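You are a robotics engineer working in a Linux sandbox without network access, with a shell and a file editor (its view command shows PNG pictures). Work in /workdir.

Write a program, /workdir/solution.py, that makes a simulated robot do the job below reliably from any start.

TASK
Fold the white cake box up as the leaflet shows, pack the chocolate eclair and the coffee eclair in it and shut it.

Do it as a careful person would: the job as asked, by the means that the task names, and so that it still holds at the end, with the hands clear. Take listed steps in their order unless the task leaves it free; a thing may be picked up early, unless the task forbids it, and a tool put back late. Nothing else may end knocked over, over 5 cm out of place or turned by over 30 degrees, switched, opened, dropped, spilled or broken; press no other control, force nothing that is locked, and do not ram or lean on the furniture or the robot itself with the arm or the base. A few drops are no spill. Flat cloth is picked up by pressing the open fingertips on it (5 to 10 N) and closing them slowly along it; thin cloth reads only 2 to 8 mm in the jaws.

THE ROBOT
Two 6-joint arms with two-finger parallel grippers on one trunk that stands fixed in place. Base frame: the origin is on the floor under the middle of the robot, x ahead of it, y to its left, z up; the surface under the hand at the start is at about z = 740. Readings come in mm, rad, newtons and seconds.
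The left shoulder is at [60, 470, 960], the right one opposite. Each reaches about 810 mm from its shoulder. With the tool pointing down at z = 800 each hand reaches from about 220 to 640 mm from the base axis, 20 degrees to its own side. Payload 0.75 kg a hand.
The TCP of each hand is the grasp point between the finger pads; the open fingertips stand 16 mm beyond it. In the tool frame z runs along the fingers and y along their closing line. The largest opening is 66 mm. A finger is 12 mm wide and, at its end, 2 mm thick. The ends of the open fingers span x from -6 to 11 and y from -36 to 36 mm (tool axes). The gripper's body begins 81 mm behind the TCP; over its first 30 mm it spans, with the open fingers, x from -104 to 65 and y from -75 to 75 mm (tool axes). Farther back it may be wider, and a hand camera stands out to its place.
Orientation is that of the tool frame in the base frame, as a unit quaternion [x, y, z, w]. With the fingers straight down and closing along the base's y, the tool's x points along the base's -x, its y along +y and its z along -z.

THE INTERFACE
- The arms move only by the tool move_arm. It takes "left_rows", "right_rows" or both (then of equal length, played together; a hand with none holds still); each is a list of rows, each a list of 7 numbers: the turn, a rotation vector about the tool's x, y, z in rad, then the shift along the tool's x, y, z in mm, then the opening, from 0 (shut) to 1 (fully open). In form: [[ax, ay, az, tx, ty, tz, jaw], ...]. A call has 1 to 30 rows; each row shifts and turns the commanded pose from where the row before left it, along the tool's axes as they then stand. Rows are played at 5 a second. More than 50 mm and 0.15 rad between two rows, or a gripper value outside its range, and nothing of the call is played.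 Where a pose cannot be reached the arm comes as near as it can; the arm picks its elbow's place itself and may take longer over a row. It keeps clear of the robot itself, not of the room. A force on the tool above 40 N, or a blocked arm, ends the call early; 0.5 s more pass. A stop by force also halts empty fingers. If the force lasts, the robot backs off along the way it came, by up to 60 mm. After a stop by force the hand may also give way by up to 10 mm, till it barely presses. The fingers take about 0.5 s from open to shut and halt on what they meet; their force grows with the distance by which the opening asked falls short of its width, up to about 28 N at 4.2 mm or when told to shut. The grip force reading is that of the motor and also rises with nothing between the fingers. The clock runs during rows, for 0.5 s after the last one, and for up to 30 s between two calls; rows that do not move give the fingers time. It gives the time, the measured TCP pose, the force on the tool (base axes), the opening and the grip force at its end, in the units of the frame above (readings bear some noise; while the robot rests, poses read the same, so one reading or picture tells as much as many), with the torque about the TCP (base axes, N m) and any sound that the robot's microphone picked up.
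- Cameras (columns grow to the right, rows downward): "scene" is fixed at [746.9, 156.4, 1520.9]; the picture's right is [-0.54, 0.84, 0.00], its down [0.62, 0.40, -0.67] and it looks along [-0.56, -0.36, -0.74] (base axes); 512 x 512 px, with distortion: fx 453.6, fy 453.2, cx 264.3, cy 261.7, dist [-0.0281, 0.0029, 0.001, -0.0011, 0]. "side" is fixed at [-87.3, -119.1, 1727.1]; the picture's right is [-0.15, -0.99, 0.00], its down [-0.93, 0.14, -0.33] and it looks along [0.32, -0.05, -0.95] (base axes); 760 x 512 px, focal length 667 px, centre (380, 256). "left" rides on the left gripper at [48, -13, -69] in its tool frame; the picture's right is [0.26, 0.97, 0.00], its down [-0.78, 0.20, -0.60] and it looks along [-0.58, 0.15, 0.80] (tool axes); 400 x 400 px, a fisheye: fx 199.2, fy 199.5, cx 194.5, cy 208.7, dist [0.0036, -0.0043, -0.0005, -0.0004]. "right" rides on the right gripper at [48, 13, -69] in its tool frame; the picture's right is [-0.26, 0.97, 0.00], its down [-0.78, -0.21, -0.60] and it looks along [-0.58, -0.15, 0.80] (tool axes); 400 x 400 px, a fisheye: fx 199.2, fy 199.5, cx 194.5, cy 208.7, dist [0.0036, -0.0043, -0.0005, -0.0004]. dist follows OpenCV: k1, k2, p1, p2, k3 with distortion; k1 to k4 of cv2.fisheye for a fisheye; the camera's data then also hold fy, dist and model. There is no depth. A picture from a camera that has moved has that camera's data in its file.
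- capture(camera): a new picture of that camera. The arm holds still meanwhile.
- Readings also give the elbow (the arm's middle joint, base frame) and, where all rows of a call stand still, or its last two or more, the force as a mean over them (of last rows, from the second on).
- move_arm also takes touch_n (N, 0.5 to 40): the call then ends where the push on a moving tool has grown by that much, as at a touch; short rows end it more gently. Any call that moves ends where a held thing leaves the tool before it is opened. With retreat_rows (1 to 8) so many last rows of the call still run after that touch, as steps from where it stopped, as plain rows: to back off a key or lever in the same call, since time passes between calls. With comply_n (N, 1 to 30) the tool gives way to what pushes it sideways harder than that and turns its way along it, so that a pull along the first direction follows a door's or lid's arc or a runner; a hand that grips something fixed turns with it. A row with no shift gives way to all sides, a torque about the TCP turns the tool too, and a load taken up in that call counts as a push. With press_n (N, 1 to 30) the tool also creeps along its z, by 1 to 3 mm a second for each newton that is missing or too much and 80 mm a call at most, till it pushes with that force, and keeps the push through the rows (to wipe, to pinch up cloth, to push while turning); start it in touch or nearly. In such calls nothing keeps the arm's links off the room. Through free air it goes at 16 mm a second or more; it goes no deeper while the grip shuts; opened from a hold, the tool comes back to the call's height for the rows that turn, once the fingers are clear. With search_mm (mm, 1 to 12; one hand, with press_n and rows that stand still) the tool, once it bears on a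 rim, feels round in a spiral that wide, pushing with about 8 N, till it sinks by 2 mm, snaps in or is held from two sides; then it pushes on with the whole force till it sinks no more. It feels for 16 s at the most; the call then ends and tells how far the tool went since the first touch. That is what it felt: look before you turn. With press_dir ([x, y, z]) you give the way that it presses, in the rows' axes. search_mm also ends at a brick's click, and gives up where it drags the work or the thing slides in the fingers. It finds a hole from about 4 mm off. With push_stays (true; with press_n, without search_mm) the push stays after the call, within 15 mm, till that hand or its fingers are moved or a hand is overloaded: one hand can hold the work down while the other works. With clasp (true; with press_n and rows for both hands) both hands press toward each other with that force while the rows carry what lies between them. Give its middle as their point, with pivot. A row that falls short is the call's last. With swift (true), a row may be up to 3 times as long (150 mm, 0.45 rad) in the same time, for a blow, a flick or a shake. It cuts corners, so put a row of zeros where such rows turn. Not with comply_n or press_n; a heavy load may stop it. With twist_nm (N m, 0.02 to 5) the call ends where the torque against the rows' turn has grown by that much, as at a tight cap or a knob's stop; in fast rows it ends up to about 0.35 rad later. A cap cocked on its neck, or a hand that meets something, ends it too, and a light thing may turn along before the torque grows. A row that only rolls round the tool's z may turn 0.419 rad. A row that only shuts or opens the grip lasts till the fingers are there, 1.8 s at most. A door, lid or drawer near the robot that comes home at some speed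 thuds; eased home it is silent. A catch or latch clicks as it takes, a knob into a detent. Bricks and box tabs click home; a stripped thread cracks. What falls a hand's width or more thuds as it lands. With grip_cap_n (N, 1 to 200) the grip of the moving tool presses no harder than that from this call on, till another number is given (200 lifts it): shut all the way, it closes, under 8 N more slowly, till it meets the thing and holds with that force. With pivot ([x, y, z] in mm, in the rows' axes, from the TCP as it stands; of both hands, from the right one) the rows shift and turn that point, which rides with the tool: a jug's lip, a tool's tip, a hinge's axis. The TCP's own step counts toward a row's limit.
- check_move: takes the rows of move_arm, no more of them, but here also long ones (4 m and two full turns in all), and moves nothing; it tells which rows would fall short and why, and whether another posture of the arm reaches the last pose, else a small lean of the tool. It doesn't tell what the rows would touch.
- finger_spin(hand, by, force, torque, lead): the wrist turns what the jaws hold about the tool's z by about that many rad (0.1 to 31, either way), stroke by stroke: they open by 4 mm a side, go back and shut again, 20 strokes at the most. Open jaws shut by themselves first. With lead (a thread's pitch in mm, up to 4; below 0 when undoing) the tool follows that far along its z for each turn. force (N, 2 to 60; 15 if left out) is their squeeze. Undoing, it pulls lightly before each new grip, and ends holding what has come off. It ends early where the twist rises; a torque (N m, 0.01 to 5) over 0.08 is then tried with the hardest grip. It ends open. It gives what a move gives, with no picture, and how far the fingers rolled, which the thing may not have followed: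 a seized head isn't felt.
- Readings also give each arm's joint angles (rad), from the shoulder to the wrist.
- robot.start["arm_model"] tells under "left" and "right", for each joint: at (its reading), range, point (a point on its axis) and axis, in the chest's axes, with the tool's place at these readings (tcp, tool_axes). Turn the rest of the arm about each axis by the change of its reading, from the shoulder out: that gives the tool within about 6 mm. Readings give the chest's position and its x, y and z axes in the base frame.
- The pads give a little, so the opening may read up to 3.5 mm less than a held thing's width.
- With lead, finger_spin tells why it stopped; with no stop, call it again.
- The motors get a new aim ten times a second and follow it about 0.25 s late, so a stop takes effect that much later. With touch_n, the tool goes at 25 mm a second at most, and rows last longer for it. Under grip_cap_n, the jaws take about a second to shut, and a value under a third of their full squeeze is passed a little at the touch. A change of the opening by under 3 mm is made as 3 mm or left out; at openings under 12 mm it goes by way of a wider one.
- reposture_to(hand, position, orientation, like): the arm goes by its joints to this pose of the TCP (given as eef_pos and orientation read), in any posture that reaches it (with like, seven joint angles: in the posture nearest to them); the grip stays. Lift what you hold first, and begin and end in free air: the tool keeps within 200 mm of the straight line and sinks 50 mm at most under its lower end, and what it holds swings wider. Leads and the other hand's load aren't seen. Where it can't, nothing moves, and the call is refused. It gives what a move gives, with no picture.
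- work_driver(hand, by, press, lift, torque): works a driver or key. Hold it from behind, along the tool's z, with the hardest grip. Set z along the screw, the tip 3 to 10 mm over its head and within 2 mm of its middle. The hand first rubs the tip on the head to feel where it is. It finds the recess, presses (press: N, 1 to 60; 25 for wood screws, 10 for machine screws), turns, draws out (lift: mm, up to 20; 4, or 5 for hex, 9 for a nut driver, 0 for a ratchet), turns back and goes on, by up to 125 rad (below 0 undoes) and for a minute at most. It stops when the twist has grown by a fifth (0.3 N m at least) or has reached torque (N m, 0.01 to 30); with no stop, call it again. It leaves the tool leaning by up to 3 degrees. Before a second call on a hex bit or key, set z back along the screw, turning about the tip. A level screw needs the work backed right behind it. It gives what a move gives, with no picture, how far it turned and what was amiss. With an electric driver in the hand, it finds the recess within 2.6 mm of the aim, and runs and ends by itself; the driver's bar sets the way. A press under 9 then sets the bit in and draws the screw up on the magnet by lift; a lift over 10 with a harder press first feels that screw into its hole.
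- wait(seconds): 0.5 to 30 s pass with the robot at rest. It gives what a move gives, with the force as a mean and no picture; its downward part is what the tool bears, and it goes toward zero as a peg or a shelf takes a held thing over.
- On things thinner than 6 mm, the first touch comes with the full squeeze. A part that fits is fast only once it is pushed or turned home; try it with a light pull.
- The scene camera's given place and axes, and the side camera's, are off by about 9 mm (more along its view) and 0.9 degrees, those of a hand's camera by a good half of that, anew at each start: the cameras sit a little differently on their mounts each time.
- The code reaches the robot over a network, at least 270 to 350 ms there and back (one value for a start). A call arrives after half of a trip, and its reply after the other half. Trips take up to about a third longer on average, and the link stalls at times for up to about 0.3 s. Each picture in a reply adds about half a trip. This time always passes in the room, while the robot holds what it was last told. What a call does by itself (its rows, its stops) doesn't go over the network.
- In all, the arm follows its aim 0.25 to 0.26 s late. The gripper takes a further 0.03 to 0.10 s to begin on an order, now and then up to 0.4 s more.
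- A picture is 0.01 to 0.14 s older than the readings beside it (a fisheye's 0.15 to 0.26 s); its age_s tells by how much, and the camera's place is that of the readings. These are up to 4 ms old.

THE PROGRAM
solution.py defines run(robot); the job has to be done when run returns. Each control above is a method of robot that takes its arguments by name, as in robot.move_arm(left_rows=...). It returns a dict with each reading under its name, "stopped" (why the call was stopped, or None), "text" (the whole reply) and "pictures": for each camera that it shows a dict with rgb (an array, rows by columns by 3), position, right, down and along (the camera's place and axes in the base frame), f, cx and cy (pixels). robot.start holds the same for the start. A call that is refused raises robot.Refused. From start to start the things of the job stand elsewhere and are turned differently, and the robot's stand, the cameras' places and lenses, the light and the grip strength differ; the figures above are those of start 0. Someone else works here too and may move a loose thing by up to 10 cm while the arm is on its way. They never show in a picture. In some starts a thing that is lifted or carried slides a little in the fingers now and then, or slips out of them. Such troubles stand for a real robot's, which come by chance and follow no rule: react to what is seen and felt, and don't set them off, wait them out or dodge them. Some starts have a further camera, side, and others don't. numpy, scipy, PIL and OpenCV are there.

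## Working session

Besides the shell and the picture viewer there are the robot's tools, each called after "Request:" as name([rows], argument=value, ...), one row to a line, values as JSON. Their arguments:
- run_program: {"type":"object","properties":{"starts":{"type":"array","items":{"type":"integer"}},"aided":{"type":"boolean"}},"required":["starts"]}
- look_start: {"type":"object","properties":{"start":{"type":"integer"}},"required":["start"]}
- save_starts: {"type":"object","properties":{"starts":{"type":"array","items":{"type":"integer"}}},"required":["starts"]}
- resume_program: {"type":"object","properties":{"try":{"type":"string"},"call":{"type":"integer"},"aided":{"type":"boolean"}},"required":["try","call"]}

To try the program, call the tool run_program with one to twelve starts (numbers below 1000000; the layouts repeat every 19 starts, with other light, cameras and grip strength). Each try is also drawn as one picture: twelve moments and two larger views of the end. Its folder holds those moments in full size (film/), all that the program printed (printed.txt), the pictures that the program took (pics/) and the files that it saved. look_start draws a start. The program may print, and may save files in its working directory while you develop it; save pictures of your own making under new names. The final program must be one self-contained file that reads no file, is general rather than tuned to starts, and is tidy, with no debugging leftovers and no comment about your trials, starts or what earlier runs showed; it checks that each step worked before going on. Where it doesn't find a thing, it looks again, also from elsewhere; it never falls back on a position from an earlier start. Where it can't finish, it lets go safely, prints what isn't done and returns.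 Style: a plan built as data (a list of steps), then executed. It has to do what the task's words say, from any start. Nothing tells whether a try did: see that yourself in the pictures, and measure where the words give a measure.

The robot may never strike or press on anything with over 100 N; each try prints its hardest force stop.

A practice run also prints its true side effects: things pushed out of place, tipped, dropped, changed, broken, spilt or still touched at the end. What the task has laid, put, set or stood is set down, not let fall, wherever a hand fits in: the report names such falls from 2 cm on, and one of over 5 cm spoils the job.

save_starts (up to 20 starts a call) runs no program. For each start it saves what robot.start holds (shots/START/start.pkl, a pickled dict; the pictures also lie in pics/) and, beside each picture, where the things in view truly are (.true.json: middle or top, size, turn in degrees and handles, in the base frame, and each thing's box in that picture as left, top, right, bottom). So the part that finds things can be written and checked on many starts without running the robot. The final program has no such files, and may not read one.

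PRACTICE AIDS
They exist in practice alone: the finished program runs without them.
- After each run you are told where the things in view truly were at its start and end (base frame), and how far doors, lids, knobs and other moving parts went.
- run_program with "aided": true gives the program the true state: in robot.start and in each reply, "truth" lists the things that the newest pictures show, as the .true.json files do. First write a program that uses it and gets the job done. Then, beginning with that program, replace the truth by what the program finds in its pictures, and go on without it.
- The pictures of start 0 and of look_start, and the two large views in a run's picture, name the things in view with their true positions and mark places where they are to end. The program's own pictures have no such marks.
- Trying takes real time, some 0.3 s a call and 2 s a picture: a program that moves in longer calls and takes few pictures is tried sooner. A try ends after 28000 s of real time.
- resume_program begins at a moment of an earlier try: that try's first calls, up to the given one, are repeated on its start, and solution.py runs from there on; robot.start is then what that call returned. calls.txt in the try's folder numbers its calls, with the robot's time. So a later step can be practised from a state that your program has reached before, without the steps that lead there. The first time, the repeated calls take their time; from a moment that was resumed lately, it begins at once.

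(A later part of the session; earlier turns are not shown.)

```bash
cd /workdir/dev; cat calib.py dbg.py prep.py mk.py util.py
```

```text
OUTLINE = [[(0, 188.5), (27, 188.5)], [(29, 192), (61, 192)], [(63, 188.5), (76.3, 188.5), (79, 142)],
           [(84.5, 142), (118, 142), (129, 122), (129, 83.3)], [(130.5, 83.3), (130.5, -83.3)],
           [(129, -83.3), (129, -119), (118, -139.5), (84.5, -139.5)],
           [(77, -142), (87, -146), (97, -156), (108, -171), (117, -187), (117, -277), (77, -292)],
           [(72, -299), (60, -339), (0, -339)], [(27, 77), (63, 77)], [(63, 82), (27, 82)]]


def outline_samples(step=4.0):
    """Points on the flat blank's rim, with the outward direction at each."""
    points, outward = [], []
    for line in OUTLINE:
        for a, b in zip(np.array(line, float), np.array(line[1:], float)):
            length = np.linalg.norm(b - a)
            d = (b - a) / length
            count = max(1, int((length - 3) / step))
            for t in 1.5 + (np.arange(count) + 0.5) / count * (length - 3):
                for sign in (1, -1):
                    points.append([sign * (a + d * t)[0], (a + d * t)[1], BOARD])
                    outward.append([-sign * d[1], d[0], 0])
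    return np.array(points), np.array(outward)


RIM, RIM_OUT = outline_samples()


def twist(x):
    return pose(rot(x[:3]), x[3:])


def untwist(T):
    return np.r_[rotvec(T[:3, :3]), T[:3, 3]]


def sample(image, pixels):
    return cv2.remap(image, pixels[..., 0].astype("f4"), pixels[..., 1].astype("f4"), cv2.INTER_LINEAR)


def edge_normals(picture, T, points, along, outward):
    """Pixels of edge points, and the picture's unit normals there, pointing outward."""
    px = project(picture, apply(T, points))
    t = project(picture, apply(T, points + along)) - px
    n = t[:, ::-1] * [1, -1] / np.maximum(np.linalg.norm(t, axis=1, keepdims=True), 1e-9)
    side = ((project(picture, apply(T, points + outward)) - px) * n).sum(1)
    return px, n * np.where(side < 0, -1, 1)[:, None]


def in_view(picture, T, points, px):
    height, width = picture["rgb"].shape[:2]
    ok = (apply(T, points)[:, 2] > 10) & (px.min(1) > 3) & (px[:, 0] < width - 4) & (px[:, 1] < height - 4)
    if picture.get("model") == "fisheye":
        ok &= np.hypot(px[:, 0] - picture["cx"], px[:, 1] - picture["cy"]) < 205
    return ok


def best_step(strength, offsets):
    """Place and height of each row's peak, to a fraction of a sample."""
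    k = np.clip(strength.argmax(1), 1, strength.shape[1] - 2)
    a, b, c = (strength[np.arange(len(k)), k + d] for d in (-1, 0, 1))
    shift = np.clip(0.5 * (a - c) / np.minimum(a - 2 * b + c, -1e-6), -1, 1)
    return offsets[k] + shift * (offsets[1] - offsets[0]), b


def solve(residuals, x, steps, rounds=4):
    """Gauss-Newton with difference quotients; returns the estimate and its information matrix."""
    for _ in range(rounds):
        r = residuals(x)
        J = np.column_stack([(residuals(x + np.eye(len(x))[i] * steps[i]) - r) / steps[i] for i in range(len(x))])
        H = J.T @ J
        x = x - np.linalg.solve(H + 1e-9 * np.eye(len(x)), J.T @ r)
    return x, H


POSE_STEPS = np.array([1e-4] * 3 + [1e-2] * 3)


def fit_blank(picture, T, reaches=(20, 12, 6, 3, 2), spread=(0.08, 20)):
    """Refines T (box frame to camera frame) on the flat blank's rim.

    Returns T, the information on a twist in the camera's frame, and the number of rim points that fit."""
    rgb = cv2.GaussianBlur(picture["rgb"].astype("f4"), (0, 0), 0.7)
    blue, red = np.log(rgb[..., 2] + 10), np.ascontiguousarray(rgb[..., 0])
    x, sigma = np.zeros(6), np.repeat(spread, 3)
    for reach in reaches:
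        now = twist(x) @ T
        px, n = edge_normals(picture, now, RIM, np.cross(Z, RIM_OUT), RIM_OUT)
        s = np.arange(-reach - 2, reach + 2.1, 0.5)
        grid = px[:, None] + n[:, None] * s[None, :, None]
        b, r = sample(blue, grid), sample(red, grid)
        white = (np.minimum(r[:, :-4], r[:, 4:]) > 45) & (b[:, :-4] > np.log(r[:, :-4] + 10) - 0.4)
        strength = np.minimum(b[:, :-4] - b[:, 4:], 0.8) * white * np.exp(-0.5 * (s[2:-2] / reach) ** 2)
        offset, height = best_step(strength, s[2:-2])
        found = (height > 0.1) & in_view(picture, now, RIM, px)
        target = px + n * offset[:, None]
        miss = lambda x: ((project(picture, apply(twist(x) @ T, RIM)) - target) * n).sum(1)
        for _ in range(4):
            weight = found / (1 + (miss(x) / max(0.6, reach / 4)) ** 2) / max(1.0, reach / 3)
            x, H = solve(lambda x: np.r_[miss(x) * weight, x / sigma], x, POSE_STEPS, 1)
    return twist(x) @ T, H, int((found & (np.abs(miss(x)) < 1.2)).sum())


MOUNT = {"left": pose(rot(np.radians([-31.2, -23.98, 72.42])), [48, -12.7, -70]),
         "right": pose(rot(np.radians([-25.7, -33.38, 100.82])), [48, 12.7, -70])}
MOUNT_SPREAD = np.array([0.005, 0.005, 0.006, 3.5, 3.5, 7.0])
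TIP = pose(p=[4.0, 0, 16])


def finger_edges(width):
    """Points on the fingers' silhouette near their tips (tool frame), with the edge's way and its outside."""
    rows = []
    for sign in (1, -1):
        flip, gap = np.array([1, sign, 1]), width / 2 + 0.2
        for t in np.linspace(0.2, 0.8, 5):
            rows.append(flip * np.array([[8.85 - 9.65 * t, gap, 16], [1, 0, 0], [0, -1, 0.3]]))
        for t in np.linspace(4, 44, 11):
            rows.append(flip * np.array([[-0.8 - 0.36 * t, gap + 0.1 * t, 16 - t], [-0.36, 0.1, -1], [-0.3, -1, 0]]))
        for t in np.linspace(3, 30, 10):
            rows.append(flip * np.array([[8.85 + 0.206 * t, gap + 2.15 + 0.417 * t, 16 - t],
                                         [0.206, 0.417, -1], [1, 0.3, 0.5]]))
    return np.moveaxis(np.array(rows), 1, 0)


def fit_mount(hand, shots):
    """The camera's seat on the hand as the fingers' outline tells it: a twist and its information."""
    grey = [cv2.GaussianBlur(picture["rgb"].max(2).astype("f4"), (0, 0), 0.6) for picture, _ in shots]
    edges = [finger_edges(width) for _, width in shots]

    def look(x, reach):
        T, found = inv(MOUNT[hand] @ twist(x)), []
        for (picture, _), image, edge in zip(shots, grey, edges):
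            px, n = edge_normals(picture, T, *edge)
            s = np.arange(-reach - 1.5, reach + 1.6, 0.25)
            v = sample(image, px[:, None] + n[:, None] * s[None, :, None])
            offset, height = best_step((v[:, 12:] - v[:, :-12]) * (v[:, :-12] < 100), s[6:-6])
            found.append((px + n * offset[:, None], n, height > 40))
        return found

    def miss(x, found):
        T = inv(MOUNT[hand] @ twist(x))
        return np.concatenate([((project(shot[0], apply(T, edge[0])) - target) * n).sum(1) * ok
                               for shot, edge, (target, n, ok) in zip(shots, edges, found)])

    x = np.zeros(6)
    for reach in (24, 14, 8, 4, 2, 2):
        found = look(x, reach)
        for _ in range(4):
            weight = 1 / (1 + (miss(x, found) / max(0.6, reach / 3)) ** 2) / max(1.0, reach / 3) / len(shots) ** 0.5
            x, H = solve(lambda x: np.r_[miss(x, found) * weight * 1.5, x / MOUNT_SPREAD], x, POSE_STEPS, 1)
    return x, H


OFFSET_SPREAD = np.radians([1.2, 1.2, 1.5, 2.5, 2.5, 2.5])
JOINT_NOISE = np.radians([0.1, 0.12, 0.15, 0.2, 0.2, 0.25])


def root(H):
    values, vectors = np.linalg.eigh(H)
    return (vectors * np.sqrt(np.maximum(values, 0))).T


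def flat_pose(x):
    return pose(rot(Z * x[2]), [x[0], x[1], TABLE])


def flat_coordinates(T):
    return np.array([T[0, 3], T[1, 3], np.arctan2(T[1, 0], T[0, 0])])


def calibrate(mounts, views, places):
    """Joint offsets and camera seats of both arms and the blank's places, from the views of the flat blank.

    mounts: hand -> (twist, information); views: (hand, joint angles, T, information, index of the place)."""
    hands = list(mounts)
    terms = []
    for hand, q, T, H, place in views:
        C = forward(hand, q) @ MOUNT[hand]
        G = np.column_stack([untwist(inv(forward(hand, q + e * 1e-4) @ MOUNT[hand]) @ C) / 1e-4 for e in np.eye(6)])
        covariance = np.linalg.inv(H) * 2 + (G * JOINT_NOISE ** 2) @ G.T
        terms.append((12 * hands.index(hand), hand, q, inv(T), root(np.linalg.inv(covariance)), place))
    first = 12 * len(hands)
    start = np.concatenate([np.r_[np.zeros(6), mounts[h][0]] for h in hands] + [flat_coordinates(B) for B in places])
    seats = [root(mounts[h][1]) for h in hands]

    def residuals(x):
        out = [(x[first:] - start[first:]) / np.tile([15, 15, 0.05], len(places))]
        for i, seat in enumerate(seats):
            out += [x[12 * i:12 * i + 6] / OFFSET_SPREAD, seat @ (x - start)[12 * i + 6:12 * i + 12]]
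        for i, hand, q, seen, weight, place in terms:
            C = forward(hand, q + x[i:i + 6]) @ MOUNT[hand] @ twist(x[i + 6:i + 12])
            r = weight @ untwist(inv(C) @ flat_pose(x[first + 3 * place:]) @ seen)
            out.append(r / (1 + r @ r / 25) ** 0.25)
        return np.concatenate(out)

    steps = np.concatenate([np.r_[[1e-4] * 6, POSE_STEPS]] * len(hands) + [[1e-2, 1e-2, 1e-4]] * len(places))
    x, _ = solve(residuals, start, steps, 5)
    arms = {h: (x[12 * i:12 * i + 6], MOUNT[h] @ twist(x[12 * i + 6:12 * i + 12])) for i, h in enumerate(hands)}
    return arms, [flat_pose(x[first + 3 * i:]) for i in range(len(places))]

import pickle, base64, copy
np.set_printoptions(suppress=True, precision=1, linewidth=220)
LOG = []
SHORT = {'left side':'far side','right side':'near side','left front ear':'far front ear','right front ear':'near front ear','left back ear':'far back ear','right back ear':'near back ear','left lid wing':'far wing','right lid wing':'near wing','front wall':'front','wall top':'top','inner wall':'inner','back wall':'back','lid flap':'flap','white cake box':'box'}
class Dev(Rig):
    def __init__(s, robot):
        s.odd = None; s.said = {}; s.truth = {}; s.n = 0; s.tag = ''; s.mem = {}
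        super().__init__(robot)
        if STATE:
            st = pickle.loads(base64.b64decode(STATE))
            for h in HANDS: s.arms[h].__dict__.update(st['arms'][h])
            s.truth = {**st['truth'], **s.truth}; s.n = st['n']; s.mem = st['mem']
    def note(s, r):
        for t in r.get('truth') or []:
            n = t['name'].replace('white cake box ', ''); s.truth[SHORT.get(n, n)] = dict(t, n=s.n)
        return super().note(r)
    def call(s, control, **kw):
        s.n += 1
        r = super().call(control, **kw)
        e = dict(kind='pic' if control == 'capture' else 'move', n=s.n, tag=s.tag, r={k: v for k, v in s.reading.items() if k not in ('pictures', 'truth', 'text')}, truth=dict(s.truth),
                 arms={h: copy.deepcopy(a.__dict__) for h, a in s.arms.items()}, mem=copy.deepcopy(s.mem))
        if control == 'capture': e.update(cam=kw['camera'], pic=r['pictures'][kw['camera']])
        else:
            e['text'] = r.get('text', '')
            odd = [l for l in e['text'].split('\n') if l.strip() and 'joints allow' not in l and not l.startswith(('time_s', 'left_', 'right_', 'chest', 'truth'))]
            odd = [l for l in odd if not l.startswith(('stops so far', 'stopped in'))]
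            if odd and odd != s.odd: print('   TEXT', ' / '.join(odd)[:300])
            if 'out of reach' in e['text']: LOG.append(e); raise GiveUp('short')
            s.odd = odd
        LOG.append(e)
        return r
    def pic(s, cam, tag=''):
        s.tag = tag; return s.look(cam)
    def mark(s, name):
        s.call('wait', seconds=0.5); print(f'MARK {name} call {s.n}')
    def tbox(s):
        b = s.truth['box']; return flat_pose([b['centre'][0], b['centre'][1], np.radians(b['yaw'] + 180)])
    def tang(s):
        return {n: t['now'] for n, t in s.truth.items() if 'now' in t}
    def say(s, tag, *hands):
        B = s.mem.get('B', s.tbox()); b = s.truth['box']; I = lambda v: ','.join(f'{x:.0f}' for x in v)
        out = f'[{s.n}] {tag}: '
        for h in hands:
            a = s.arms[h]; out += f"{h[0]} {I((inv(B) @ a.tip())[:3, 3])} e {I(B[:3,:3].T @ s.error(h))} w{a.width:.1f} g{s.reading[h + '_finger_force']:.0f} F {I(B[:3,:3].T @ s.reading[h + '_wrist_force'])} "
        new = {n: round(t['now']) for n, t in s.truth.items() if 'now' in t}
        print(out + '| ' + ' '.join(f"{n}={v}" for n, v in sorted(new.items()) if abs(v - s.said.get(n, 0)) > 0) + f" | {I(b['centre'])} {(b['yaw'] + 360) % 360 - 180:.0f}" + (f" t{b['tilt']}" if b['tilt'] else ''))
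        s.said = new

def run(robot):
    try:
        main(Dev(robot))
    except GiveUp as e:
        print('GIVEUP', e)
    finally:
        pickle.dump(LOG, open('log.pkl', 'wb'))

PARK = {'left': pose(down(), [300, 330, 980]), 'right': pose(down(), [300, -380, 980])}
def aimed(h, R, target, dist):
    C = inv(TIP) @ MOUNT[h]
    return pose(R, np.array(target) - R @ (C[:3, 3] + C[:3, 2] * dist))
VIEWS = {'right': [((60, -30), 0, (-25, 10), 250), ((0, 40), 50, (-10, 10), 230), ((0, -90), -40, (-15, 10), 230), ((0, 90), 90, (0, 25), 220), ((60, -90), 0, (10, 0), 200)],
         'left': [((0, 40), -90, (0, -5), 260), ((20, 70), -45, (-10, -20), 240), ((-20, 70), -125, (10, -10), 240), ((0, 60), -90, (15, -30), 230), ((30, 100), -10, (-10, -25), 220)]}
def prep(g, hands=HANDS):
    for h in HANDS: g.anchor(h)
    g.go_both([PARK['left']], [PARK['right']])
    B = g.tbox(); mounts = {}; views = []
    for h in ('right', 'left'):
        if h not in hands: continue
        shots = []
        for at, yaw, lean, dist in VIEWS[h]:
            T = aimed(h, down(yaw, lean), apply(B, [*at, 0]), dist); T[2, 3] = max(T[2, 3], TABLE + 80)
            for k in range(30):
                if g.arms[h].joints_for(shifted(T, unit((T[:3, 3] - SHOULDER[h]) * [1, 1, 0]) * 15)) is not None: break
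                T = shifted(T, -unit((T[:3, 3] - SHOULDER[h]) * [1, 1, 0]) * 10)
            else: print('skip', h, at); continue
            g.go(h, T, rest=3); shots.append((g.pic(h, 'cal'), g.arms[h].q))
        g.go(h, PARK[h])
        mounts[h] = fit_mount(h, [(p, SPAN) for p, q in shots])
        for p, q in shots:
            T, H, n = fit_blank(p, inv(forward(h, q) @ MOUNT[h] @ twist(mounts[h][0])) @ B)
            print(n, end=' ')
            if n > 90: views.append((h, q, T, H, 0))
            else: print('poor view', h, n)
    arms, places = calibrate(mounts, views, [B])
    for h in arms:
        a = g.arms[h]; a.offsets, a.mount = arms[h]; a.aim = a.tip(); print(h, np.degrees(a.offsets))
    g.mem['B'] = places[0]; g.mem['dB'] = places[0] @ inv(B)
    print('box', flat_coordinates(places[0]) - flat_coordinates(B))
    g.mark('prep')
# usage: mk.py exp.py [run call]
import sys,pickle,glob,base64,os
D='/workdir/dev/'
parts=[p for p in 'kin cam model calib rig see'.split() if os.path.exists(D+p+'.py')]
src=''.join(open(D+p+'.py').read() for p in parts)
state=''
if len(sys.argv)>2:
    a=sys.argv[2].split('.'); run=sorted(glob.glob(f'/workdir/runs/{int(a[0]):03d}_'+(f'start{a[1]}' if len(a)>1 else '*')))[0]
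    e=[l for l in pickle.load(open(run+'/log.pkl','rb')) if l['n']==int(sys.argv[3])][0]
    state=base64.b64encode(pickle.dumps({k:e[k] for k in('arms','truth','n','mem')})).decode(); print(run)
open('/workdir/solution.py','w').write(src+f'\nSTATE={state!r}\n'+open(D+'dbg.py').read()+''.join(open(D+f).read() for f in sys.argv[1].split(',')))
import pickle,glob,json,sys
exec(open('/workdir/dev/kin.py').read()); exec(open('/workdir/dev/cam.py').read())
np.set_printoptions(suppress=True,linewidth=200,precision=2)
def rundir(n):
    a=str(n).split('.'); return sorted(glob.glob(f'/workdir/runs/{int(a[0]):03d}_'+(f'start{a[1]}' if len(a)>1 else '*')))[0]
def load(n):
    run=rundir(n)
    return pickle.load(open(run+'/log.pkl','rb'))
def pics(n): return [l for l in load(n) if l['kind']=='pic']
def truth(s):
    things={}
    for f in glob.glob(f'/workdir/shots/{s}/pics/*.true.json'):
        for t in json.load(open(f))['things']: things[t['name'].replace('white cake box ','')]=t
    return things
def start(s): return pickle.load(open(f'/workdir/shots/{s}/start.pkl','rb'))
def boxpose(t):
    b=t['white cake box']; c=np.array(b['centre'],float); a=np.radians(b['yaw']+180)
    return pose(rot(Z*a),[c[0],c[1],740])
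def rectify(p,T,u0,u1,v0,v1,s=2,z=3):
    # T: box -> camera ; image rows: u decreasing, cols: v decreasing
    U,V=np.meshgrid(np.arange(u1,u0,-1/s),np.arange(v1,v0,-1/s),indexing='ij')
    px=project(p,apply(T,np.stack([U,V,U*0+z],-1))).astype('f4')
    return cv2.remap(p['rgb'][:,:,::-1].copy(),px[...,0],px[...,1],cv2.INTER_CUBIC)
exec(open('/workdir/dev/model.py').read()); exec(open('/workdir/dev/calib.py').read())
def draw(p,T,P,good=None,S=2):
    im=cv2.resize(p['rgb'][:,:,::-1],None,fx=S,fy=S,interpolation=cv2.INTER_CUBIC)
    for i,q in enumerate(project(p,apply(T,P))):
        cv2.circle(im,tuple(((q+.5)*S-.5).round().astype(int)),1,(0,200,0) if good is None or good[i] else (0,0,255),-1)
    return im
```

```bash
cd /workdir/dev; cat h.py h2.py e_shut.py
```

```text
def fing(B, R, p, sign, gap):
    """hand pose (and gap) that puts the inner face's tip of the finger on the tool's sign*y side at p (box frame)"""
    return (B @ pose(R, np.array(p, float) - R[:, 1] * sign * gap / 2), gap)
def hinge(u, v, deg): return pose(rot(Z * np.radians(deg)), [u, v, 0])
def peek(g, tag, names, *hands):
    for cam in ('side', 'scene', 'left', 'right'):
        g.pic(cam, tag)
        if all(n in g.truth and g.truth[n]['n'] == g.n for n in names): break
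    if hands or tag != 'see': g.say(tag, *hands)
def where(g):
    g.truth['box']['n'] == g.n or g.pic('side', 'where'); g.mem['B'] = g.mem['dB'] @ g.tbox(); return g.mem['B']
def drag(g, h, to, at=(0, -40), yaw=0):
    a = g.arms[h]; B = where(g); G = pose(down(yaw), [*at, 3])
    g.go(h, (shifted(B @ G, Z * 80), 66)); g.go(h, B @ G, step=12, rest=0)
    a.push = -10 * Z; g.go(h, a.aim, rest=2)
    g.go(h, to @ G, step=8, turn=0.03, rest=2)
    a.push = 0 * Z; g.go(h, shifted(a.aim, Z * 80)); where(g); g.say('dragged', h)
class Pinch:
    def __init__(s, g, h, Hb, name, yaw, off):
        s.g, s.h, s.H, s.name, s.yaw, s.off, s.a = g, h, where(g) @ Hb, name, yaw, off, g.arms[h]
    def f(s, th, gap, z=3, cmd=None): return fing(s.H, down(s.yaw, (th, 0)), (-s.off, 0, z), 1 if s.yaw > 0 else -1, gap)[0], gap if cmd is None else cmd
    def look(s, t): peek(s.g, t, [s.name], s.h)
    def go(s, *st, **k):
        if not s.g.go(s.h, *st, **k): raise GiveUp('stopped')
    def sure(s, *st, **k):
        for i in range(4):
            if s.g.go(s.h, *st, **k): return
    def land(s, th, push=19, gap=66, z=3):
        if apart(s.a.aim, s.f(th, gap)[0])[0] > 50: s.go(s.f(th, gap, 70))
        s.go(s.f(th, gap, 12), step=14); s.g.settle(s.h)
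        s.go(s.f(th, gap, z), step=3, rest=0)
        s.a.push = -push * Z; s.go(s.a.aim, rest=3)
    def leave(s):
        s.a.push = 0 * Z; s.go(s.a.aim, rest=2); s.go(shifted(s.a.aim, Z * 70))

def pick(g, h, Hb, L, name, yaw, bias=0, r=0):
    off = 11; w = min(66, L + off + 6); t0 = -3 + bias + 0.6 * min(r, 3)
    p = Pinch(g, h, Hb, name, yaw, off); f = p.f; a = p.a
    p.land(t0, push=19, gap=w); a.push = -19 * Z - 6 * p.H[:3, 0]
    p.off = off + 3; g.go(h, f(t0, L + off, cmd=L + 4), step=3, rest=3, grip_cap_n=12); g.say('bit', h)
    g.go(h, f(19, L + off - 2, cmd=L + 4), turn=0.05, rest=22); p.look('held')
    a.push = 0 * Z; p.off = 8; p.sure(a.aim, a.aim, f(19, w, 5), f(0, w, 25), rest=1)
def carry(g, h, to, at=(81.5, 0), yaw=90):
    B = where(g); G = pose(down(yaw), [*at, 28])
    g.go(h, (shifted(B @ G, Z * 70), 30)); g.go(h, B @ G, step=14); g.settle(h); g.go(h, (B @ G, 0), rest=4, grip_cap_n=20)
    g.go(h, to @ G, step=10, turn=0.04, rest=2); g.settle(h); g.go(h, (to @ G, 30), rest=2); g.go(h, shifted(to @ G, Z * 70)); where(g); g.say('carried', h)
def stroke(g, h, Hb, L, name, yaw, r):
    edge = L * np.cos(np.radians(r)) + 1.5 * np.sin(np.radians(r))
    off, th0, th, hold, cap, push = (6, -0.5, 26, 14, 10, 17) if r < 13 else (4, 0, 42, 28, 12, 14)
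    w = off + edge - 0.087 * L * np.sin(np.radians(r)); wide = min(66, w + 12)
    p = Pinch(g, h, Hb, name, yaw, off); f = p.f; p.land(th0, push=push, gap=wide)
    p.go(f(th0, w, cmd=w - 9), rest=5, grip_cap_n=cap); w0 = p.a.width
    p.off = 3
    w1 = w0 - 1.5 - (off - p.off)
    g.go(h, f(th, w1, cmd=w1 - 9), turn=0.05, rest=hold); p.look(f'r{r:.0f} w{w0:.0f}/{w:.0f}')
    p.a.push = 0 * Z; p.sure(p.a.aim, p.a.aim, f(th, wide, 5), f(0, wide, 25), rest=1)
def wrench(g, h, Hb, L, name, yaw, r, top=55):
    p = Pinch(g, h, Hb, name, yaw, 3); f = p.f; a = p.a; w = L * np.cos(np.radians(r)) + 14
    p.go(f(0, w, 60), f(0, w, 9), step=14)
    p.sure(f(0, 3, 11, cmd=0), step=1.5, rest=3, grip_cap_n=28); p.look(f'r{r:.0f} closed')
    rho = max(18, (inv(p.H) @ a.tip())[2, 3])
    W = lambda th, gap, rho=rho: (p.H @ pose(rot(-Y * np.radians(th)), [0, 0, 1.5]) @ pose(down(yaw), [0, 0, rho]), gap)
    a.push = -3 * Z; th = 0
    for k in range(3):
        if g.go(h, *[W(t, 0) for t in np.arange(th, top, 3.5)], W(top, 0), rest=2): break
        th = np.degrees(np.arccos(-a.tip()[2, 2]))
    g.call('wait', seconds=9); p.look('wrench')
    a.push = 0 * Z
    p.sure(*[W(th, 0) for th in np.linspace(top, 0, 9)]); p.sure(W(0, 30), W(0, 30, 80)); g.anchor(h); p.look('done')
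def wall(g, h, Hb, L, name, yaw, top=55):
    bias = [0, -0.8, 0.7] * 4
    for k in range(9):
        peek(g, 'see', [name]); r = max(0, g.truth[name]['now'])
        if r > 39: break
        if r < 12: pick(g, h, Hb, L, name, yaw, bias.pop(0), r)
        else: stroke(g, h, Hb, L, name, yaw, r)
    else: raise GiveUp('wall')
    wrench(g, h, Hb, L, name, yaw, r, top); g.mark(name)
def press(g, h, Hb, L, name, yaw, top=168, off=46, s=31, push=17):
    p = Pinch(g, h, Hb, name, yaw, off)
    def at(phi, squeeze=2):
        t = np.radians(phi); x, z = off + s * np.cos(t) + 1.5 * np.sin(t), s * np.sin(t) - 1.5 * np.cos(t) - 1.5
        gap = np.hypot(x, z); return p.f(np.degrees(np.arctan2(z, x)), gap, cmd=gap - squeeze)
    p.land(15, push=push, gap=66); p.go(p.f(20, 62), rest=0, grip_cap_n=28)
    g.play({h: [at(t) for t in np.arange(80, top + 1, 4)]}, rest=3); g.call('wait', seconds=8); p.look('press')
    p.sure(*[at(t, 0) for t in np.arange(top, 100, -12)], rest=0)
    p.a.push = 0 * Z; p.sure(p.a.aim, p.a.aim, p.f(25, 66, 8), p.f(15, 66, 70), rest=1); g.anchor(h); p.look('pressed')
def hold(g, h, at, yaw, lean, push=19, gap=50):
    a = g.arms[h]; B = where(g); G = B @ pose(down(yaw, lean), [*at, 3])
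    g.go(h, (shifted(G, Z * 110), gap)); g.go(h, shifted(G, Z * 10), step=18); g.go(h, G, step=4, rest=0)
    a.push = -push * Z; g.go(h, a.aim, rest=3)
def unhold(g, h, park=True):
    a = g.arms[h]; a.push = 0 * Z
    for k in range(3):
        if g.go(h, a.aim, a.aim, a.aim, shifted(a.aim, Z * 110)): break
    if park: g.go(h, PARK[h]); g.anchor(h)
def ear(g, h, name, end, lean, rho=44, z=17, gap=14, probe=(), t0=0):
    su, sv = (1 if 'far' in name else -1), (1 if 'front' in name else -1); B = where(g); turn = su * sv
    def at(th, dz=0, back=0):
        t = np.radians(th); d = np.array([-su * np.sin(t), sv * np.cos(t), 0]); n = np.array([-su * np.cos(t), -sv * np.sin(t), 0])
        R = down(turn * (th - 90) + YAW0[h], lean); e = R[:, 1] * np.sign(R[:, 1] @ n)
        return B @ pose(R, np.array([su * 83.3, sv * 83.3, z + dz]) + rho * d - (1.5 + back) * n + e * gap / 2), gap
    g.go(h, at(t0, 70, gap / 2)); g.go(h, at(t0, 38, gap / 2), step=14); g.settle(h); g.go(h, at(t0, 0, gap / 2), step=10)
    for t1 in (*probe, end):
        g.play({h: [at(t) for t in np.arange(t0, t1 + 1, 3)]}); t0 = t1
        if t1 == end: g.call('wait', seconds=8)
        peek(g, f'{name} {t1}', [name], *HANDS)
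    g.play({h: [at(t, 0, gap / 2 * min(1, (end - t) / 30)) for t in np.arange(end, end * 0.6, -6)]}); g.go(h, shifted(g.arms[h].aim, Z * 70), step=14); peek(g, 'rest', [name])
YAW0 = {'left': 0, 'right': 0}
def follow(g, h, poses, chunk=7, gain=0.6, limit=0.03, **k):
    a = g.arms[h]
    for i in range(0, len(poses), chunk):
        if not g.play({h: poses[i:i + chunk]}, rest=1, **k): return False
        a.trim = np.clip(a.trim + gain * (a.joints_for(a.aim) - a.q), -limit, limit)
    return True
def lidpt(total, l, out=3.5):
    b = np.radians(min(total, 90.5)); t = np.radians(total)
    return np.array([0, -86.6 - 49 * np.cos(b) - l * np.cos(t) - out * np.sin(t), 1.5 + 49 * np.sin(b) + l * np.sin(t) - out * np.cos(t)])
def clamp(g, h='left', u=-81.5, v=45, lean=-40):
    a = g.arms[h]; B = where(g); G = B @ pose(down(90, (0, lean)), [u, v, 30])
    g.go(h, (shifted(G, Z * 80), 30)); g.go(h, shifted(G, Z * 30), step=14); g.settle(h); g.go(h, G, step=10); g.settle(h)
    g.go(h, (G, 0), rest=4, grip_cap_n=28); a.push = -4 * Z; g.go(h, G)
def unclamp(g, h='left'):
    a = g.arms[h]; a.push = 0 * Z; G = a.aim
    g.go(h, G, (G, 24), rest=2); g.go(h, G @ pose(p=[0, 0, -90]), step=14)
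def lidframe(b, lam):
    return panel_poses({'back': b, 'lid': lam})['lid']
def lidpath(B, keys, yaw=0, gap=0, step=3.5):
    out = []
    P = lambda b, lam, l, t, o: B @ pose(down(yaw, (0, t)), apply(lidframe(b, lam), [0, -135.5 - l, -o]))
    for k0, k1 in zip(keys, keys[1:]):
        k0, k1 = np.array(k0, float), np.array(k1, float); d, a = apart(P(*k0), P(*k1)); n = int(max(d / step, a / 0.05, 1))
        out += [(P(*(k0 + (k1 - k0) * t)), gap) for t in np.arange(1, n + 1) / n]
    return out
def overfold(g):
    hold(g, 'left', (0, 22), 90, (5, -33)); B = where(g); h = 'right'
    for su in (1, -1):
        def E(th, z, back=9):
            t = np.radians(th); d = np.array([-su * np.sin(t), -np.cos(t), 0]); n = np.array([-su * np.cos(t), np.sin(t), 0])
            return B @ pose(down(0, (0, 18)), np.array([su * 82.5, -83.3, z]) + 40 * d - back * n), 0
        g.go(h, E(70, 100, 14)); g.go(h, E(70, 32, 14), step=14); g.play({h: [E(t, 32) for t in np.arange(70, 156, 5)]}, rest=25); peek(g, 'pushed', ['far back ear', 'near back ear'], *HANDS)
        g.play({h: [E(t, 32) for t in np.arange(150, 69, -10)]}); g.go(h, E(70, 100)); peek(g, 'ear', ['far back ear', 'near back ear'])
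    g.mark('overfold')
def backwall(g):
    B = where(g); h = 'right'; N = ['back', 'lid']
    f = g.truth['flap']['now']
    G = lambda t, gap, up=0: (B @ panel_poses({'back': 0.45 * t, 'lid': 0.55 * t, 'flap': f})['flap'] @ pose(rot(X * np.pi / 2) @ down(0), [0, -299.1 - 14 - up, 1.5]), gap)
    g.go(h, G(0, 30, 70)); g.go(h, G(0, 30), step=14); g.settle(h); g.go(h, G(0, 0), rest=3, grip_cap_n=20)
    g.play({h: [G(b, 0) for b in np.arange(0, 49, 2.5)]}, rest=30); peek(g, 'lifted', N + ['flap'], *HANDS)
    g.play({h: [G(b, 0) for b in np.arange(45, 20, -3)]}); g.go(h, G(20, 30), G(20, 30, 60)); peek(g, 'rest', N + ['flap']); g.mark('lifted')
    P = lambda p, t: (B @ pose(down(0, (0, t)), p), 0)
    g.go(h, P([0, -340, 200], 20), P([0, -330, 12], 50)); g.go(h, P([0, -262, 12], 50), step=10, grip_cap_n=200)
    K = [(3, 7, 128, 50, 2), (25, 25, 115, 62, 2), (45, 28, 70, 62, 2), (70, 28, 40, 60, 2), (92, 32, 30, 55, 1)]
    for k in range(len(K) - 1):
        g.play({h: lidpath(B, K[k:k + 2])}, rest=2); peek(g, f'{K[k + 1]}', N, *HANDS)
    g.call('wait', seconds=8); g.mark('up')
    g.play({h: lidpath(B, [K[-1], (45, 15, 40, 58, 6)], step=6)}); g.go(h, shifted(g.arms[h].aim, [0, -90, 30])); peek(g, 'rest', N); unhold(g, 'left', False); g.mark('back wall')
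def shut(g):
    B = where(g); h = 'right'; N = ['back', 'lid', 'flap']; lam = g.truth['lid']['now']; b = g.truth['back']['now']; rest = g.truth['flap']['now']
    G = B @ pose(down(90, (0, -35)), [0, 90, 43])
    g.go('left', (shifted(G, [0, 25, 60]), 56)); g.go('left', shifted(G, [0, 10, 0]), step=12); g.settle('left'); g.go('left', G, step=3)
    def path(K, **k): return [(T @ pose(p=[0, -32, 0]), 64) for T, _ in lidpath(B, K, **k)]
    K = [(b, lam, 50, 60, 18), (b + 3, lam, 50, 60, 2), (70, lam + 8, 40, 55, 2), (91, lam + 14, 36, 46, 1), (91, 56, 44, 38, 1), (91, 66, 50, 31, 1)]
    g.go(h, path([K[0], K[0]])[0])
    for k in range(len(K) - 1):
        g.play({h: path(K[k:k + 2], step=2.5)}, rest=2)
        if k > 1: peek(g, f'{np.round(K[k + 1][:3])}', N, *HANDS)
    B = where(g); g.mark('half')
    def L(lam, f, d, back=0): return B @ pose(down(90, (0, -45)), apply(panel_poses({'back': 90, 'lid': lam, 'flap': f})['flap'], [0, -299.1 - d, -3]) + Y * back), 56
    g.go('left', shifted(G, [0, 30, 10]), L(66, rest, 26, 15), step=12); g.settle('left')
    g.play({'left': [L(66, f, 26) for f in np.arange(rest - 10, 111, 4)]}, rest=2); peek(g, 'tucked', N, *HANDS)
    for l0, l1 in ((66, 73), (73, 80)):
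        R = path([(91, l0, 50 + (l0 - 66) * .4, 31 - (l0 - 66) * .5, 1), (91, l1, 50 + (l1 - 66) * .4, 31 - (l1 - 66) * .5, 1)], step=1)
        g.play({'left': [L(l, 108 - (l - 66) * .5, 26 - (l - 66) * .55) for l in np.linspace(l0, l1, len(R))], h: R}, rest=2); peek(g, f'in {l1}', N, *HANDS)
    g.go('left', shifted(g.arms['left'].aim, [0, 25, 10]), step=4); peek(g, 'let go', N, *HANDS)
    g.play({h: path([(91, 80, 55.6, 24, 1), (91, 90, 59, 16, -1)], step=1)}, rest=2); peek(g, 'down', N, *HANDS)
    P = B @ pose(down(90, (0, -30)), [0, 62, 54]); g.go('left', shifted(P, Z * 35)); g.go('left', P, step=4); g.arms['left'].push = -6 * Z; g.go('left', P, rest=4); peek(g, 'pressed', N, *HANDS)
    g.mark('down'); g.call('wait', seconds=8); g.arms['left'].push = 0 * Z
    g.go_both([shifted(P, Z * 40)], [shifted(g.arms[h].aim, [0, -10, 40])], step=5); peek(g, 'off', N, *HANDS)
    g.go_both([shifted(P, [0, 60, 140])], [shifted(g.arms[h].aim, [0, -60, 100])]); g.call('wait', seconds=30); peek(g, 'end', ['x'])
def seat(g, h='left', f=31):
    a = g.arms[h]; B = where(g); G = B @ pose(down(90, (0, -4)), [0, 80, 53])
    g.go(h, (shifted(G, Z * 40), 0)); g.go(h, shifted(G, Z * 8), step=10); g.settle(h); g.go(h, G, step=3)
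    a.push = -f * Z; g.go(h, G, rest=20); peek(g, 'seat', ['top', 'inner'], h)
    a.push = 0 * Z; g.go(h, G, G, G, G, shifted(G, Z * 40)); g.anchor(h)
def corner(B, lam, l=48, z=42, dv=0):
    a = np.array([0, -88.3 + dv, z]); b = apply(lidframe(90, lam), [0, -135.5 - l, 0]); c = b - a
    return B @ pose(down(0, (0, np.degrees(np.arctan2(c[2], c[1])))), (a + b) / 2), np.linalg.norm(c)
def main(g):
    h = 'right'; N = ['back', 'lid', 'flap']; B = where(g); rest = 58; G = g.arms['left'].aim; a = g.arms['left']
    g.go(h, corner(B, 67), step=2, turn=0.02, rest=3, grip_cap_n=200); peek(g, 'corner', N, *HANDS)
    P = lambda v, z: (B @ pose(down(90, (0, -17)), [0, v + 4.6, z - 1.4]), 56)
    g.go('left', shifted(G, [0, 30, 10]), P(112, 80), step=12); g.settle('left'); peek(g, 'ready', N, *HANDS)
    a.push = -6 * B[:3, 1]; g.go('left', P(95, 77), P(82, 68), P(69, 62), step=3, rest=2); peek(g, 'tucked', N, *HANDS)
    g.play({'left': [P(69, z) for z in np.linspace(62, 55, 4)], h: [corner(B, l) for l in np.linspace(67, 70, 4)]}, rest=2); peek(g, 'low', N, *HANDS)
    r = g.arms[h]; r.push = -10 * Z + 3 * B[:3, 1]
    for l0, l1 in ((70, 75), (75, 80), (80, 84)):
        g.play({'left': [P(max(69, 69 + (l - 77) * 1.2), 55) for l in np.linspace(l0, l1, 5)], h: [corner(B, l) for l in np.linspace(l0, l1, 5)]}, rest=2); peek(g, f'in {l1}', N, *HANDS)
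    a.push = 0 * Z; g.go('left', P(100, 66), step=4); peek(g, 'let go', N, *HANDS); g.mark('in'); r.push = 0 * Z
    P = B @ pose(down(90, (0, -30)), [0, 62, 54]); g.go('left', shifted(P, [0, 40, 45]), shifted(P, Z * 40)); g.go('left', P, step=3); g.arms['left'].push = -10 * Z; g.go('left', P, rest=4); peek(g, 'pressed', N, *HANDS)
    g.go(h, shifted(g.arms[h].aim, [0, -10, 40]), step=5); peek(g, 'right off', N, *HANDS)
    g.mark('down'); g.call('wait', seconds=8); g.arms['left'].push = 0 * Z
    g.go('left', shifted(P, Z * 40), step=3); peek(g, 'off', N, *HANDS)
    g.go_both([shifted(P, [0, 60, 140])], [shifted(g.arms[h].aim, [0, -60, 100])])
    for k in range(3): g.call('wait', seconds=20); peek(g, 'end', ['x'])
```

```bash
cd /workdir; for r in 037 038 041 042; do echo "=== $r"; d=$(ls -d runs/${r}_*); awk '/^def main/{f=1} f' $d/solution.py | tail -40; cat $d/printed.txt | tail -30; done; cat dev/mont.py dev/tr.py dev/trk3.py
```

```text
=== 037
def main(g):
    B = where(g); h = 'left'; a = g.arms[h]; u = -10; N = ['front', 'inner']
    def L(v, z, t, gap=0, lu=0, cmd=None):
        return fing(B, down(0, (lu, -t)), (u, v, z), 1, gap)[0], gap if cmd is None else cmd
    arc = lambda d, r: (86.6 + r * np.cos(np.radians(d)) + 1.5 * np.sin(np.radians(d)), 1.5 + r * np.sin(np.radians(d)))
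    g.go(h, L(192, 80, 45, 66)); g.go(h, L(192, 12, 45, 66), step=14); g.settle(h)
    g.go(h, L(188, 4, 45, 66), L(148, 4, 45, 66), step=3, rest=2); peek(g, 'under', N, *HANDS); d0 = 3
    for d1 in (20, 45, 70, 92):
        g.play({h: [L(*arc(d, 60 - d * 0.16), 45, 66) for d in np.arange(d0, d1 + 0.1, 2)]}, rest=3); d0 = d1; peek(g, f'{d1}', N, *HANDS)
    g.call('wait', seconds=8); peek(g, 'held', N, *HANDS); g.mark('front up')
    g.play({h: [L(*arc(d, 45), 45, 66) for d in np.arange(90, 40, -6)]}); g.go(h, L(150, 35, 45, 66), L(175, 45, 45, 66), step=8); peek(g, 'rest', N, *HANDS)
    g.go(h, L(165, 40, 42, 0), L(135, 25, 42, 0), step=8, grip_cap_n=200)
    g.play({h: [L(*arc(d, 40), 42) for d in np.arange(40, 91, 3)]}, rest=3); peek(g, 'again', N, *HANDS); g.mark('again')
    for v, z, t, w, lu in [(88, 42, 42, 25, 0), (88, 40, 35, 42, 0), (88, 35, 25, 40, 5), (88, 24, 15, 32, 12), (88, 19, 10, 20, 18), (88, 18, 6, 10, 22)]:
        g.go(h, L(v, z, t, w, lu=lu), step=1.5, turn=0.02, rest=5); peek(g, f'{t} {w}', N, *HANDS)
    g.mark('rolled')
[312] under: l -8,126,27 e 2,1,-1 w63.5 g1 F -6,8,6 r -0,-12,4 e 1,-0,1 w49.0 g0 F -4,-4,30 | far back ear=77 far front ear=74 far side=85 inner=34 near back ear=78 near front ear=68 near side=77 top=4 | 377,-192,741 5
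[314] 20: l -8,123,36 e 2,5,-8 w64.1 g1 F 2,-2,-10 r -0,-12,4 e 1,-0,1 w49.0 g0 F -4,-5,29 | front=7 top=6 | 377,-192,741 5
[316] 45: l -8,110,52 e 2,8,-9 w64.4 g2 F -7,15,3 r -0,-12,4 e 1,-0,1 w49.0 g0 F -3,-5,30 | front=21 inner=61 top=16 | 377,-192,741 5
[318] 70: l 2,88,69 e 12,6,-1 w63.8 g1 F -6,15,6 r -0,-12,4 e 1,-0,1 w49.0 g0 F -3,-5,31 | far front ear=81 far side=78 front=59 inner=36 near front ear=78 near side=73 top=8 | 378,-192,741 5
[320] 92: l 1,65,78 e 11,2,8 w65.5 g0 F -6,13,9 r -0,-12,4 e 1,-0,1 w49.0 g0 F -4,-4,30 | far front ear=88 front=85 inner=35 near front ear=88 top=7 | 378,-192,741 5
[322] held: l -0,64,78 e 10,1,8 w65.5 g0 F -3,8,8 r 0,-12,4 e 1,-0,1 w49.0 g0 F -3,-5,30 | front=86 | 378,-192,741 5
MARK front up call 323
[326] rest: l -10,153,65 e 0,1,-3 w66.1 g0 F 7,-11,-8 r 0,-12,4 e 1,-0,1 w49.0 g0 F -4,-5,30 | far front ear=75 front=40 near front ear=69 top=6 | 378,-192,741 5
[329] again: l -5,93,40 e 5,3,-2 w0.0 g23 F -7,14,6 r 1,-12,4 e 2,0,1 w49.0 g0 F -4,-5,30 | far front ear=87 far side=77 front=79 near front ear=86 near side=72 | 378,-192,741 5
MARK again call 330
[332] 42 25: l -2,90,39 e 8,12,-12 w23.8 g0 F -8,18,2 r 1,-12,4 e 2,0,1 w49.0 g0 F -3,-4,28 | far front ear=115 far side=76 front=95 inner=34 near front ear=107 top=5 | 378,-192,741 5
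[334] 35 42: l 1,88,34 e 11,17,-18 w40.6 g0 F -11,25,-0 r 3,-14,4 e 4,-2,1 w49.0 g0 F -3,-5,28 | far front ear=149 far side=65 front=107 near front ear=149 near side=65 | 380,-194,741 4
[336] 25 40: l 4,82,35 e 14,12,-8 w40.9 g0 F -9,26,3 r 4,-15,4 e 5,-3,1 w49.0 g0 F -3,-5,30 | far front ear=154 far side=54 front=115 near front ear=154 near side=54 | 381,-195,741 3
[338] 15 32: l 5,76,38 e 16,3,10 w33.6 g0 F -3,15,8 r 4,-15,4 e 5,-3,1 w49.0 g0 F -3,-4,29 | far front ear=158 far side=48 front=120 near front ear=158 near side=48 | 381,-195,741 3
[340] 10 20: l 6,72,42 e 16,-6,22 w20.3 g2 F -2,11,13 r 3,-14,4 e 4,-2,1 w49.0 g0 F -3,-4,28 | far front ear=149 far side=49 front=116 near front ear=149 near side=49 | 381,-195,741 3
[342] 6 10: l 6,74,48 e 16,-9,30 w9.9 g2 F -1,10,15 r 3,-14,4 e 4,-2,1 w49.0 g0 F -3,-5,28 | far front ear=127 far side=53 front=107 near front ear=127 near side=52 | 381,-194,741 3
MARK rolled call 343
=== 038
def main(g):
    B = where(g); h = 'left'; a = g.arms[h]; u = -15; N = ['front', 'inner']
    def U(v, z, t, gap, lu=0): return fing(B, down(0, (lu, -t)), (u, v, z), -1, gap)
    g.go(h, U(150, 115, 30, 48)); g.go(h, U(145, 72, 30, 48), step=10); g.settle(h)
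    for v, z, t, w, lu in [(100, 80, 30, 48, 0), (66, 78, 28, 48, 0), (50, 56, 22, 46, 5), (52, 38, 18, 38, 10), (60, 26, 14, 29, 14), (70, 20, 10, 18, 18), (78, 18, 6, 8, 22)]:
        follow(g, h, a.course([U(v, z, t, w, lu)], 2, 0.02), grip_cap_n=200); g.go(h, a.aim, rest=5); peek(g, f'{t} {w}', N, *HANDS)
    g.pic('left'); g.pic('right'); g.pic('scene')
    g.mark('rolled')
[336] 30 48: l -14,121,68 e 1,-0,0 w47.8 g0 F -7,12,3 r -0,-12,4 e 2,0,1 w49.0 g0 F -3,-3,29 | far back ear=77 far front ear=82 far side=77 front=65 inner=38 near back ear=78 near front ear=80 near side=73 top=6 | 378,-192,741 5
[341] 28 48: l -14,87,67 e 1,0,0 w47.8 g0 F -3,9,3 r 0,-11,4 e 2,0,1 w49.0 g0 F -3,-3,29 | far front ear=88 front=86 inner=42 near front ear=88 top=8 | 378,-192,741 5
[345] 22 46: l -13,70,51 e 2,-1,3 w45.2 g1 F -6,17,7 r -0,-11,4 e 2,0,1 w49.0 g1 F -3,-4,29 | far front ear=93 far side=78 front=91 inner=67 near front ear=100 near side=77 top=15 | 378,-192,741 5
[349] 18 38: l -11,67,40 e 3,-4,8 w39.1 g0 F -2,8,20 r 0,-12,4 e 2,0,1 w49.0 g0 F -3,-4,29 | far front ear=91 far side=81 inner=97 near front ear=92 near side=82 top=14 | 379,-192,741 5
[352] 14 29: l -12,71,24 e 2,-3,1 w29.9 g4 F 1,1,15 r 0,-12,4 e 2,0,1 w49.0 g0 F -3,-3,30 | far front ear=90 far side=85 front=90 inner=114 near front ear=90 near side=85 top=28 | 379,-192,741 4
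stopped: stopped in row 6 (left hand): the held thing left the tool; the commanded pose is now the 
[355] 10 18: l -17,79,8 e -0,1,-1 w17.7 g3 F -3,12,0 r 0,-10,5 e 3,1,2 w49.0 g0 F 3,1,1 | far side=87 inner=122 near side=87 top=46 | 379,-191,741 5
stopped: stopped in row 3 (left hand): the force on the tool passed its limit at 40 N (the readings
[358] 6 8: l -16,84,16 e 0,0,0 w10.7 g12 F 2,-9,-2 r 1,-7,9 e 4,5,6 w49.0 g0 F 2,1,1 | far side=88 inner=120 near side=88 top=59 | 379,-186,746 5 t1
MARK rolled call 362
=== 041
def main(g):
    B = where(g); h = 'left'; a = g.arms[h]; N = ['front', 'inner']
    r = g.arms['right']
    g.go(h, (B @ pose(down(0, (27, 0)), [-24, 82, 15]), 8), step=2, turn=0.02, rest=4); peek(g, 'upright', N, *HANDS); B = where(g)
    g.go('right', shifted(r.aim, [0, -20, 70]))
    P = lambda v, z: (B @ pose(down(-90, (-18, 20)), [60, v, z]), 0)
    g.go('right', P(50, 110)); g.go('right', P(80, 68), step=12); g.settle('right'); peek(g, 'above', N, *HANDS)
    print(apply(inv(B), apply(g.mem['dB'], g.truth['top']['centre'])))
    g.go('right', P(80, 55), step=2)
    for f in (8, 16, 24, 30):
        r.push = -f * Z; g.go('right', r.aim, rest=10); peek(g, f'{f}', N, *HANDS)
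    g.pic('right'); g.pic('left'); g.pic('scene')
    r.push = 0 * Z; g.go('right', r.aim, r.aim, r.aim, P(70, 90)); peek(g, 'off', N, *HANDS)
    a.push = 0 * Z; g.go(h, (a.aim, 30), rest=10); peek(g, 'open', N, *HANDS)
GIVEUP the left hand cannot reach [344. -99. 754.]
=== 042
def main(g):
    B = where(g); h = 'left'; a = g.arms[h]; N = ['front', 'inner']
    r = g.arms['right']
    g.go(h, (B @ pose(down(0, (27, 0)), [-40, 115, 15]), 8), step=2, turn=0.02, rest=4); peek(g, 'upright', N, *HANDS); B = where(g)
    g.go('right', shifted(r.aim, [0, -20, 70]))
    P = lambda v, z: (B @ pose(down(-90, (-18, 20)), [60, v, z]), 0)
    g.go('right', P(50, 110)); g.go('right', P(80, 68), step=12); g.settle('right'); peek(g, 'above', N, *HANDS)
    print(apply(inv(B), apply(g.mem['dB'], g.truth['top']['centre'])))
    g.go('right', P(80, 55), step=2)
    for f in (8, 16, 24, 30):
        r.push = -f * Z; g.go('right', r.aim, rest=10); peek(g, f'{f}', N, *HANDS)
    g.pic('right'); g.pic('left'); g.pic('scene')
    r.push = 0 * Z; g.go('right', r.aim, r.aim, r.aim, P(70, 90)); peek(g, 'off', N, *HANDS)
    a.push = 0 * Z; g.go(h, (a.aim, 30), rest=10); peek(g, 'open', N, *HANDS)
[369] upright: l -40,119,10 e 0,4,-5 w8.7 g7 F -0,4,-3 r -3,-45,48 e -1,-2,-1 w49.0 g0 F 4,2,-5 | far back ear=77 far front ear=90 far side=88 front=90 inner=119 near back ear=78 near front ear=90 near side=88 top=61 | 354,-148,742 6
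[375] above: l -18,79,12 e 0,3,-3 w8.7 g7 F -1,1,-2 r 59,81,66 e -1,1,-2 w0.0 g18 F -10,-8,-0 | top=60 | 354,-149,744 6
[-0.5 81.5 55. ]
[378] 8: l -20,79,12 e -2,2,-3 w8.7 g7 F 0,-0,-3 r 61,81,56 e 1,1,1 w0.0 g18 F 6,4,13 | top=61 | 352,-150,744 6 t2
[380] 16: l -20,79,12 e -2,2,-3 w8.7 g7 F 0,-0,-4 r 60,81,55 e 0,1,-0 w0.0 g19 F 6,3,20 | inner=118 top=62 | 352,-150,744 6 t2
[382] 24: l -20,79,12 e -2,2,-3 w9.0 g7 F 0,-0,-4 r 60,81,54 e 0,1,-1 w0.0 g18 F -6,-5,26 | inner=108 top=72 | 352,-150,744 6 t1
   TEXT heard: click, click
[384] 30: l -19,79,12 e -1,3,-3 w9.0 g7 F -1,0,-4 r 60,80,53 e 0,0,-2 w0.0 g18 F -4,-4,30 | far side=89 inner=99 near side=89 top=81 | 352,-150,743 6 t1
[389] off: l -20,79,12 e -2,2,-3 w9.0 g7 F -0,-0,-3 r 63,69,91 e 3,-1,1 w0.0 g18 F 17,12,-5 | top=82 | 352,-150,743 6 t1
[391] open: l -19,77,15 e -1,1,-0 w29.9 g0 F 1,-1,-6 r 63,69,92 e 3,-1,2 w0.0 g19 F 14,10,-5 | top=80 | 352,-150,741 6
import sys,pickle,glob,cv2,numpy as np
# usage: mont.py run [sel] [cols] [size]
a=sys.argv[1].split('.'); run=sorted(glob.glob(f'/workdir/runs/{int(a[0]):03d}_'+(f'start{a[1]}' if len(a)>1 else '*')))[0]
L=[l for l in pickle.load(open(run+'/log.pkl','rb')) if l['kind']=='pic']
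sel=sys.argv[2] if len(sys.argv)>2 else ':'
idx=list(range(len(L)))
idx=eval(f'idx[{sel}]') if ':' in sel else [int(i) for i in sel.split(',')]
cols=int(sys.argv[3]) if len(sys.argv)>3 else 4
S=int(sys.argv[4]) if len(sys.argv)>4 else 400
ims=[]
for i in idx:
    l=L[i]; im=l['pic']['rgb'][:,:,::-1].copy()
    if im.shape[1]>im.shape[0]:
        m=(im.shape[1]-im.shape[0])//2; im=im[:,m:m+im.shape[0]]
    im=cv2.resize(im,(S,S),interpolation=cv2.INTER_CUBIC if S>im.shape[0] else cv2.INTER_AREA)
    cv2.putText(im,f"{i} {l['cam']} {l['tag']}",(3,14),0,0.45,(0,255,0),1); ims.append(im)
while len(ims)%cols: ims.append(ims[0]*0)
cv2.imwrite('/workdir/v/m.png',np.vstack([np.hstack(ims[i:i+cols]) for i in range(0,len(ims),cols)]))
print(len(L))
# usage: tr.py run n0 n1  -> per-call trace in box frame
exec(open('/workdir/dev/util.py').read())
for l in load(sys.argv[1]):
    if not int(sys.argv[2])<=l['n']<=int(sys.argv[3]): continue
    if l['kind']=='pic': print(l['n'],'pic',l['cam'],l['tag']); continue
    B=l['mem'].get('B',np.eye(4)); o=f"{l['n']} t{l['r']['time_s']:.0f} "
    for h,a in l['arms'].items():
        T=inv(B)@forward(h,a['q']+a['offsets'])@TIP; I=lambda v:','.join(f'{x:.0f}' for x in v)
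        o+=f"{h[0]} {I(T[:3,3])} aim {I((inv(B)@a['aim'])[:3,3]) if a['aim'] is not None else ''} w{a['width']:.0f} F {I(B[:3,:3].T@np.array(l['r'][h+'_wrist_force']))} | "
    print(o,(l['r'].get('stopped') or '')[:60])
exec(open('/workdir/dev/util.py').read())
exec(open('/workdir/dev/trk.py').read().split('for run')[0].split('least_squares\n')[1])
import sys
allA={j:[] for j in range(6)};allD={j:[] for j in range(6)}
for run in sys.argv[1:]:
  for h in ('right','left'):
    M=[l for l in load(run) if l.get('h')==h]
    Q=np.array([np.delete(l['r'][h+'_joint angles'],2) for l in M]); D=np.degrees(np.array([inverse(h,l['cmd'][h]) for l in M])-Q); S=np.array([l['s'] for l in M])
    F=np.array([feats(h,q) for q in Q]); G=np.zeros_like(D); G[:,1]=F[:,0]@[0.6,0.8,1.0]; G[:,2]=F[:,1]@[0,.8,1]; G[:,3]=F[:,2,2]; G[:,4]=F[:,3,2]
    out=[]
    for j in range(6):
        A=np.column_stack([S[:,j],G[:,j],S[:,j]*np.abs(G[:,j]),np.ones(len(S))]); allA[j].append(A); allD[j].append(D[:,j]); A=A[:,:2]; c=np.linalg.lstsq(A,D[:,j],rcond=1e-6)[0]; out.append(f'{c} {(D[:,j]-A@c).std():.2f}')
    print(run,h,*out)
for j in range(6):
    A=np.vstack(allA[j]);D=np.concatenate(allD[j]); c=np.linalg.lstsq(A,D,rcond=1e-6)[0]; print(j,c,(D-A@c).std(),A[:,1].min(),A[:,1].max())
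```

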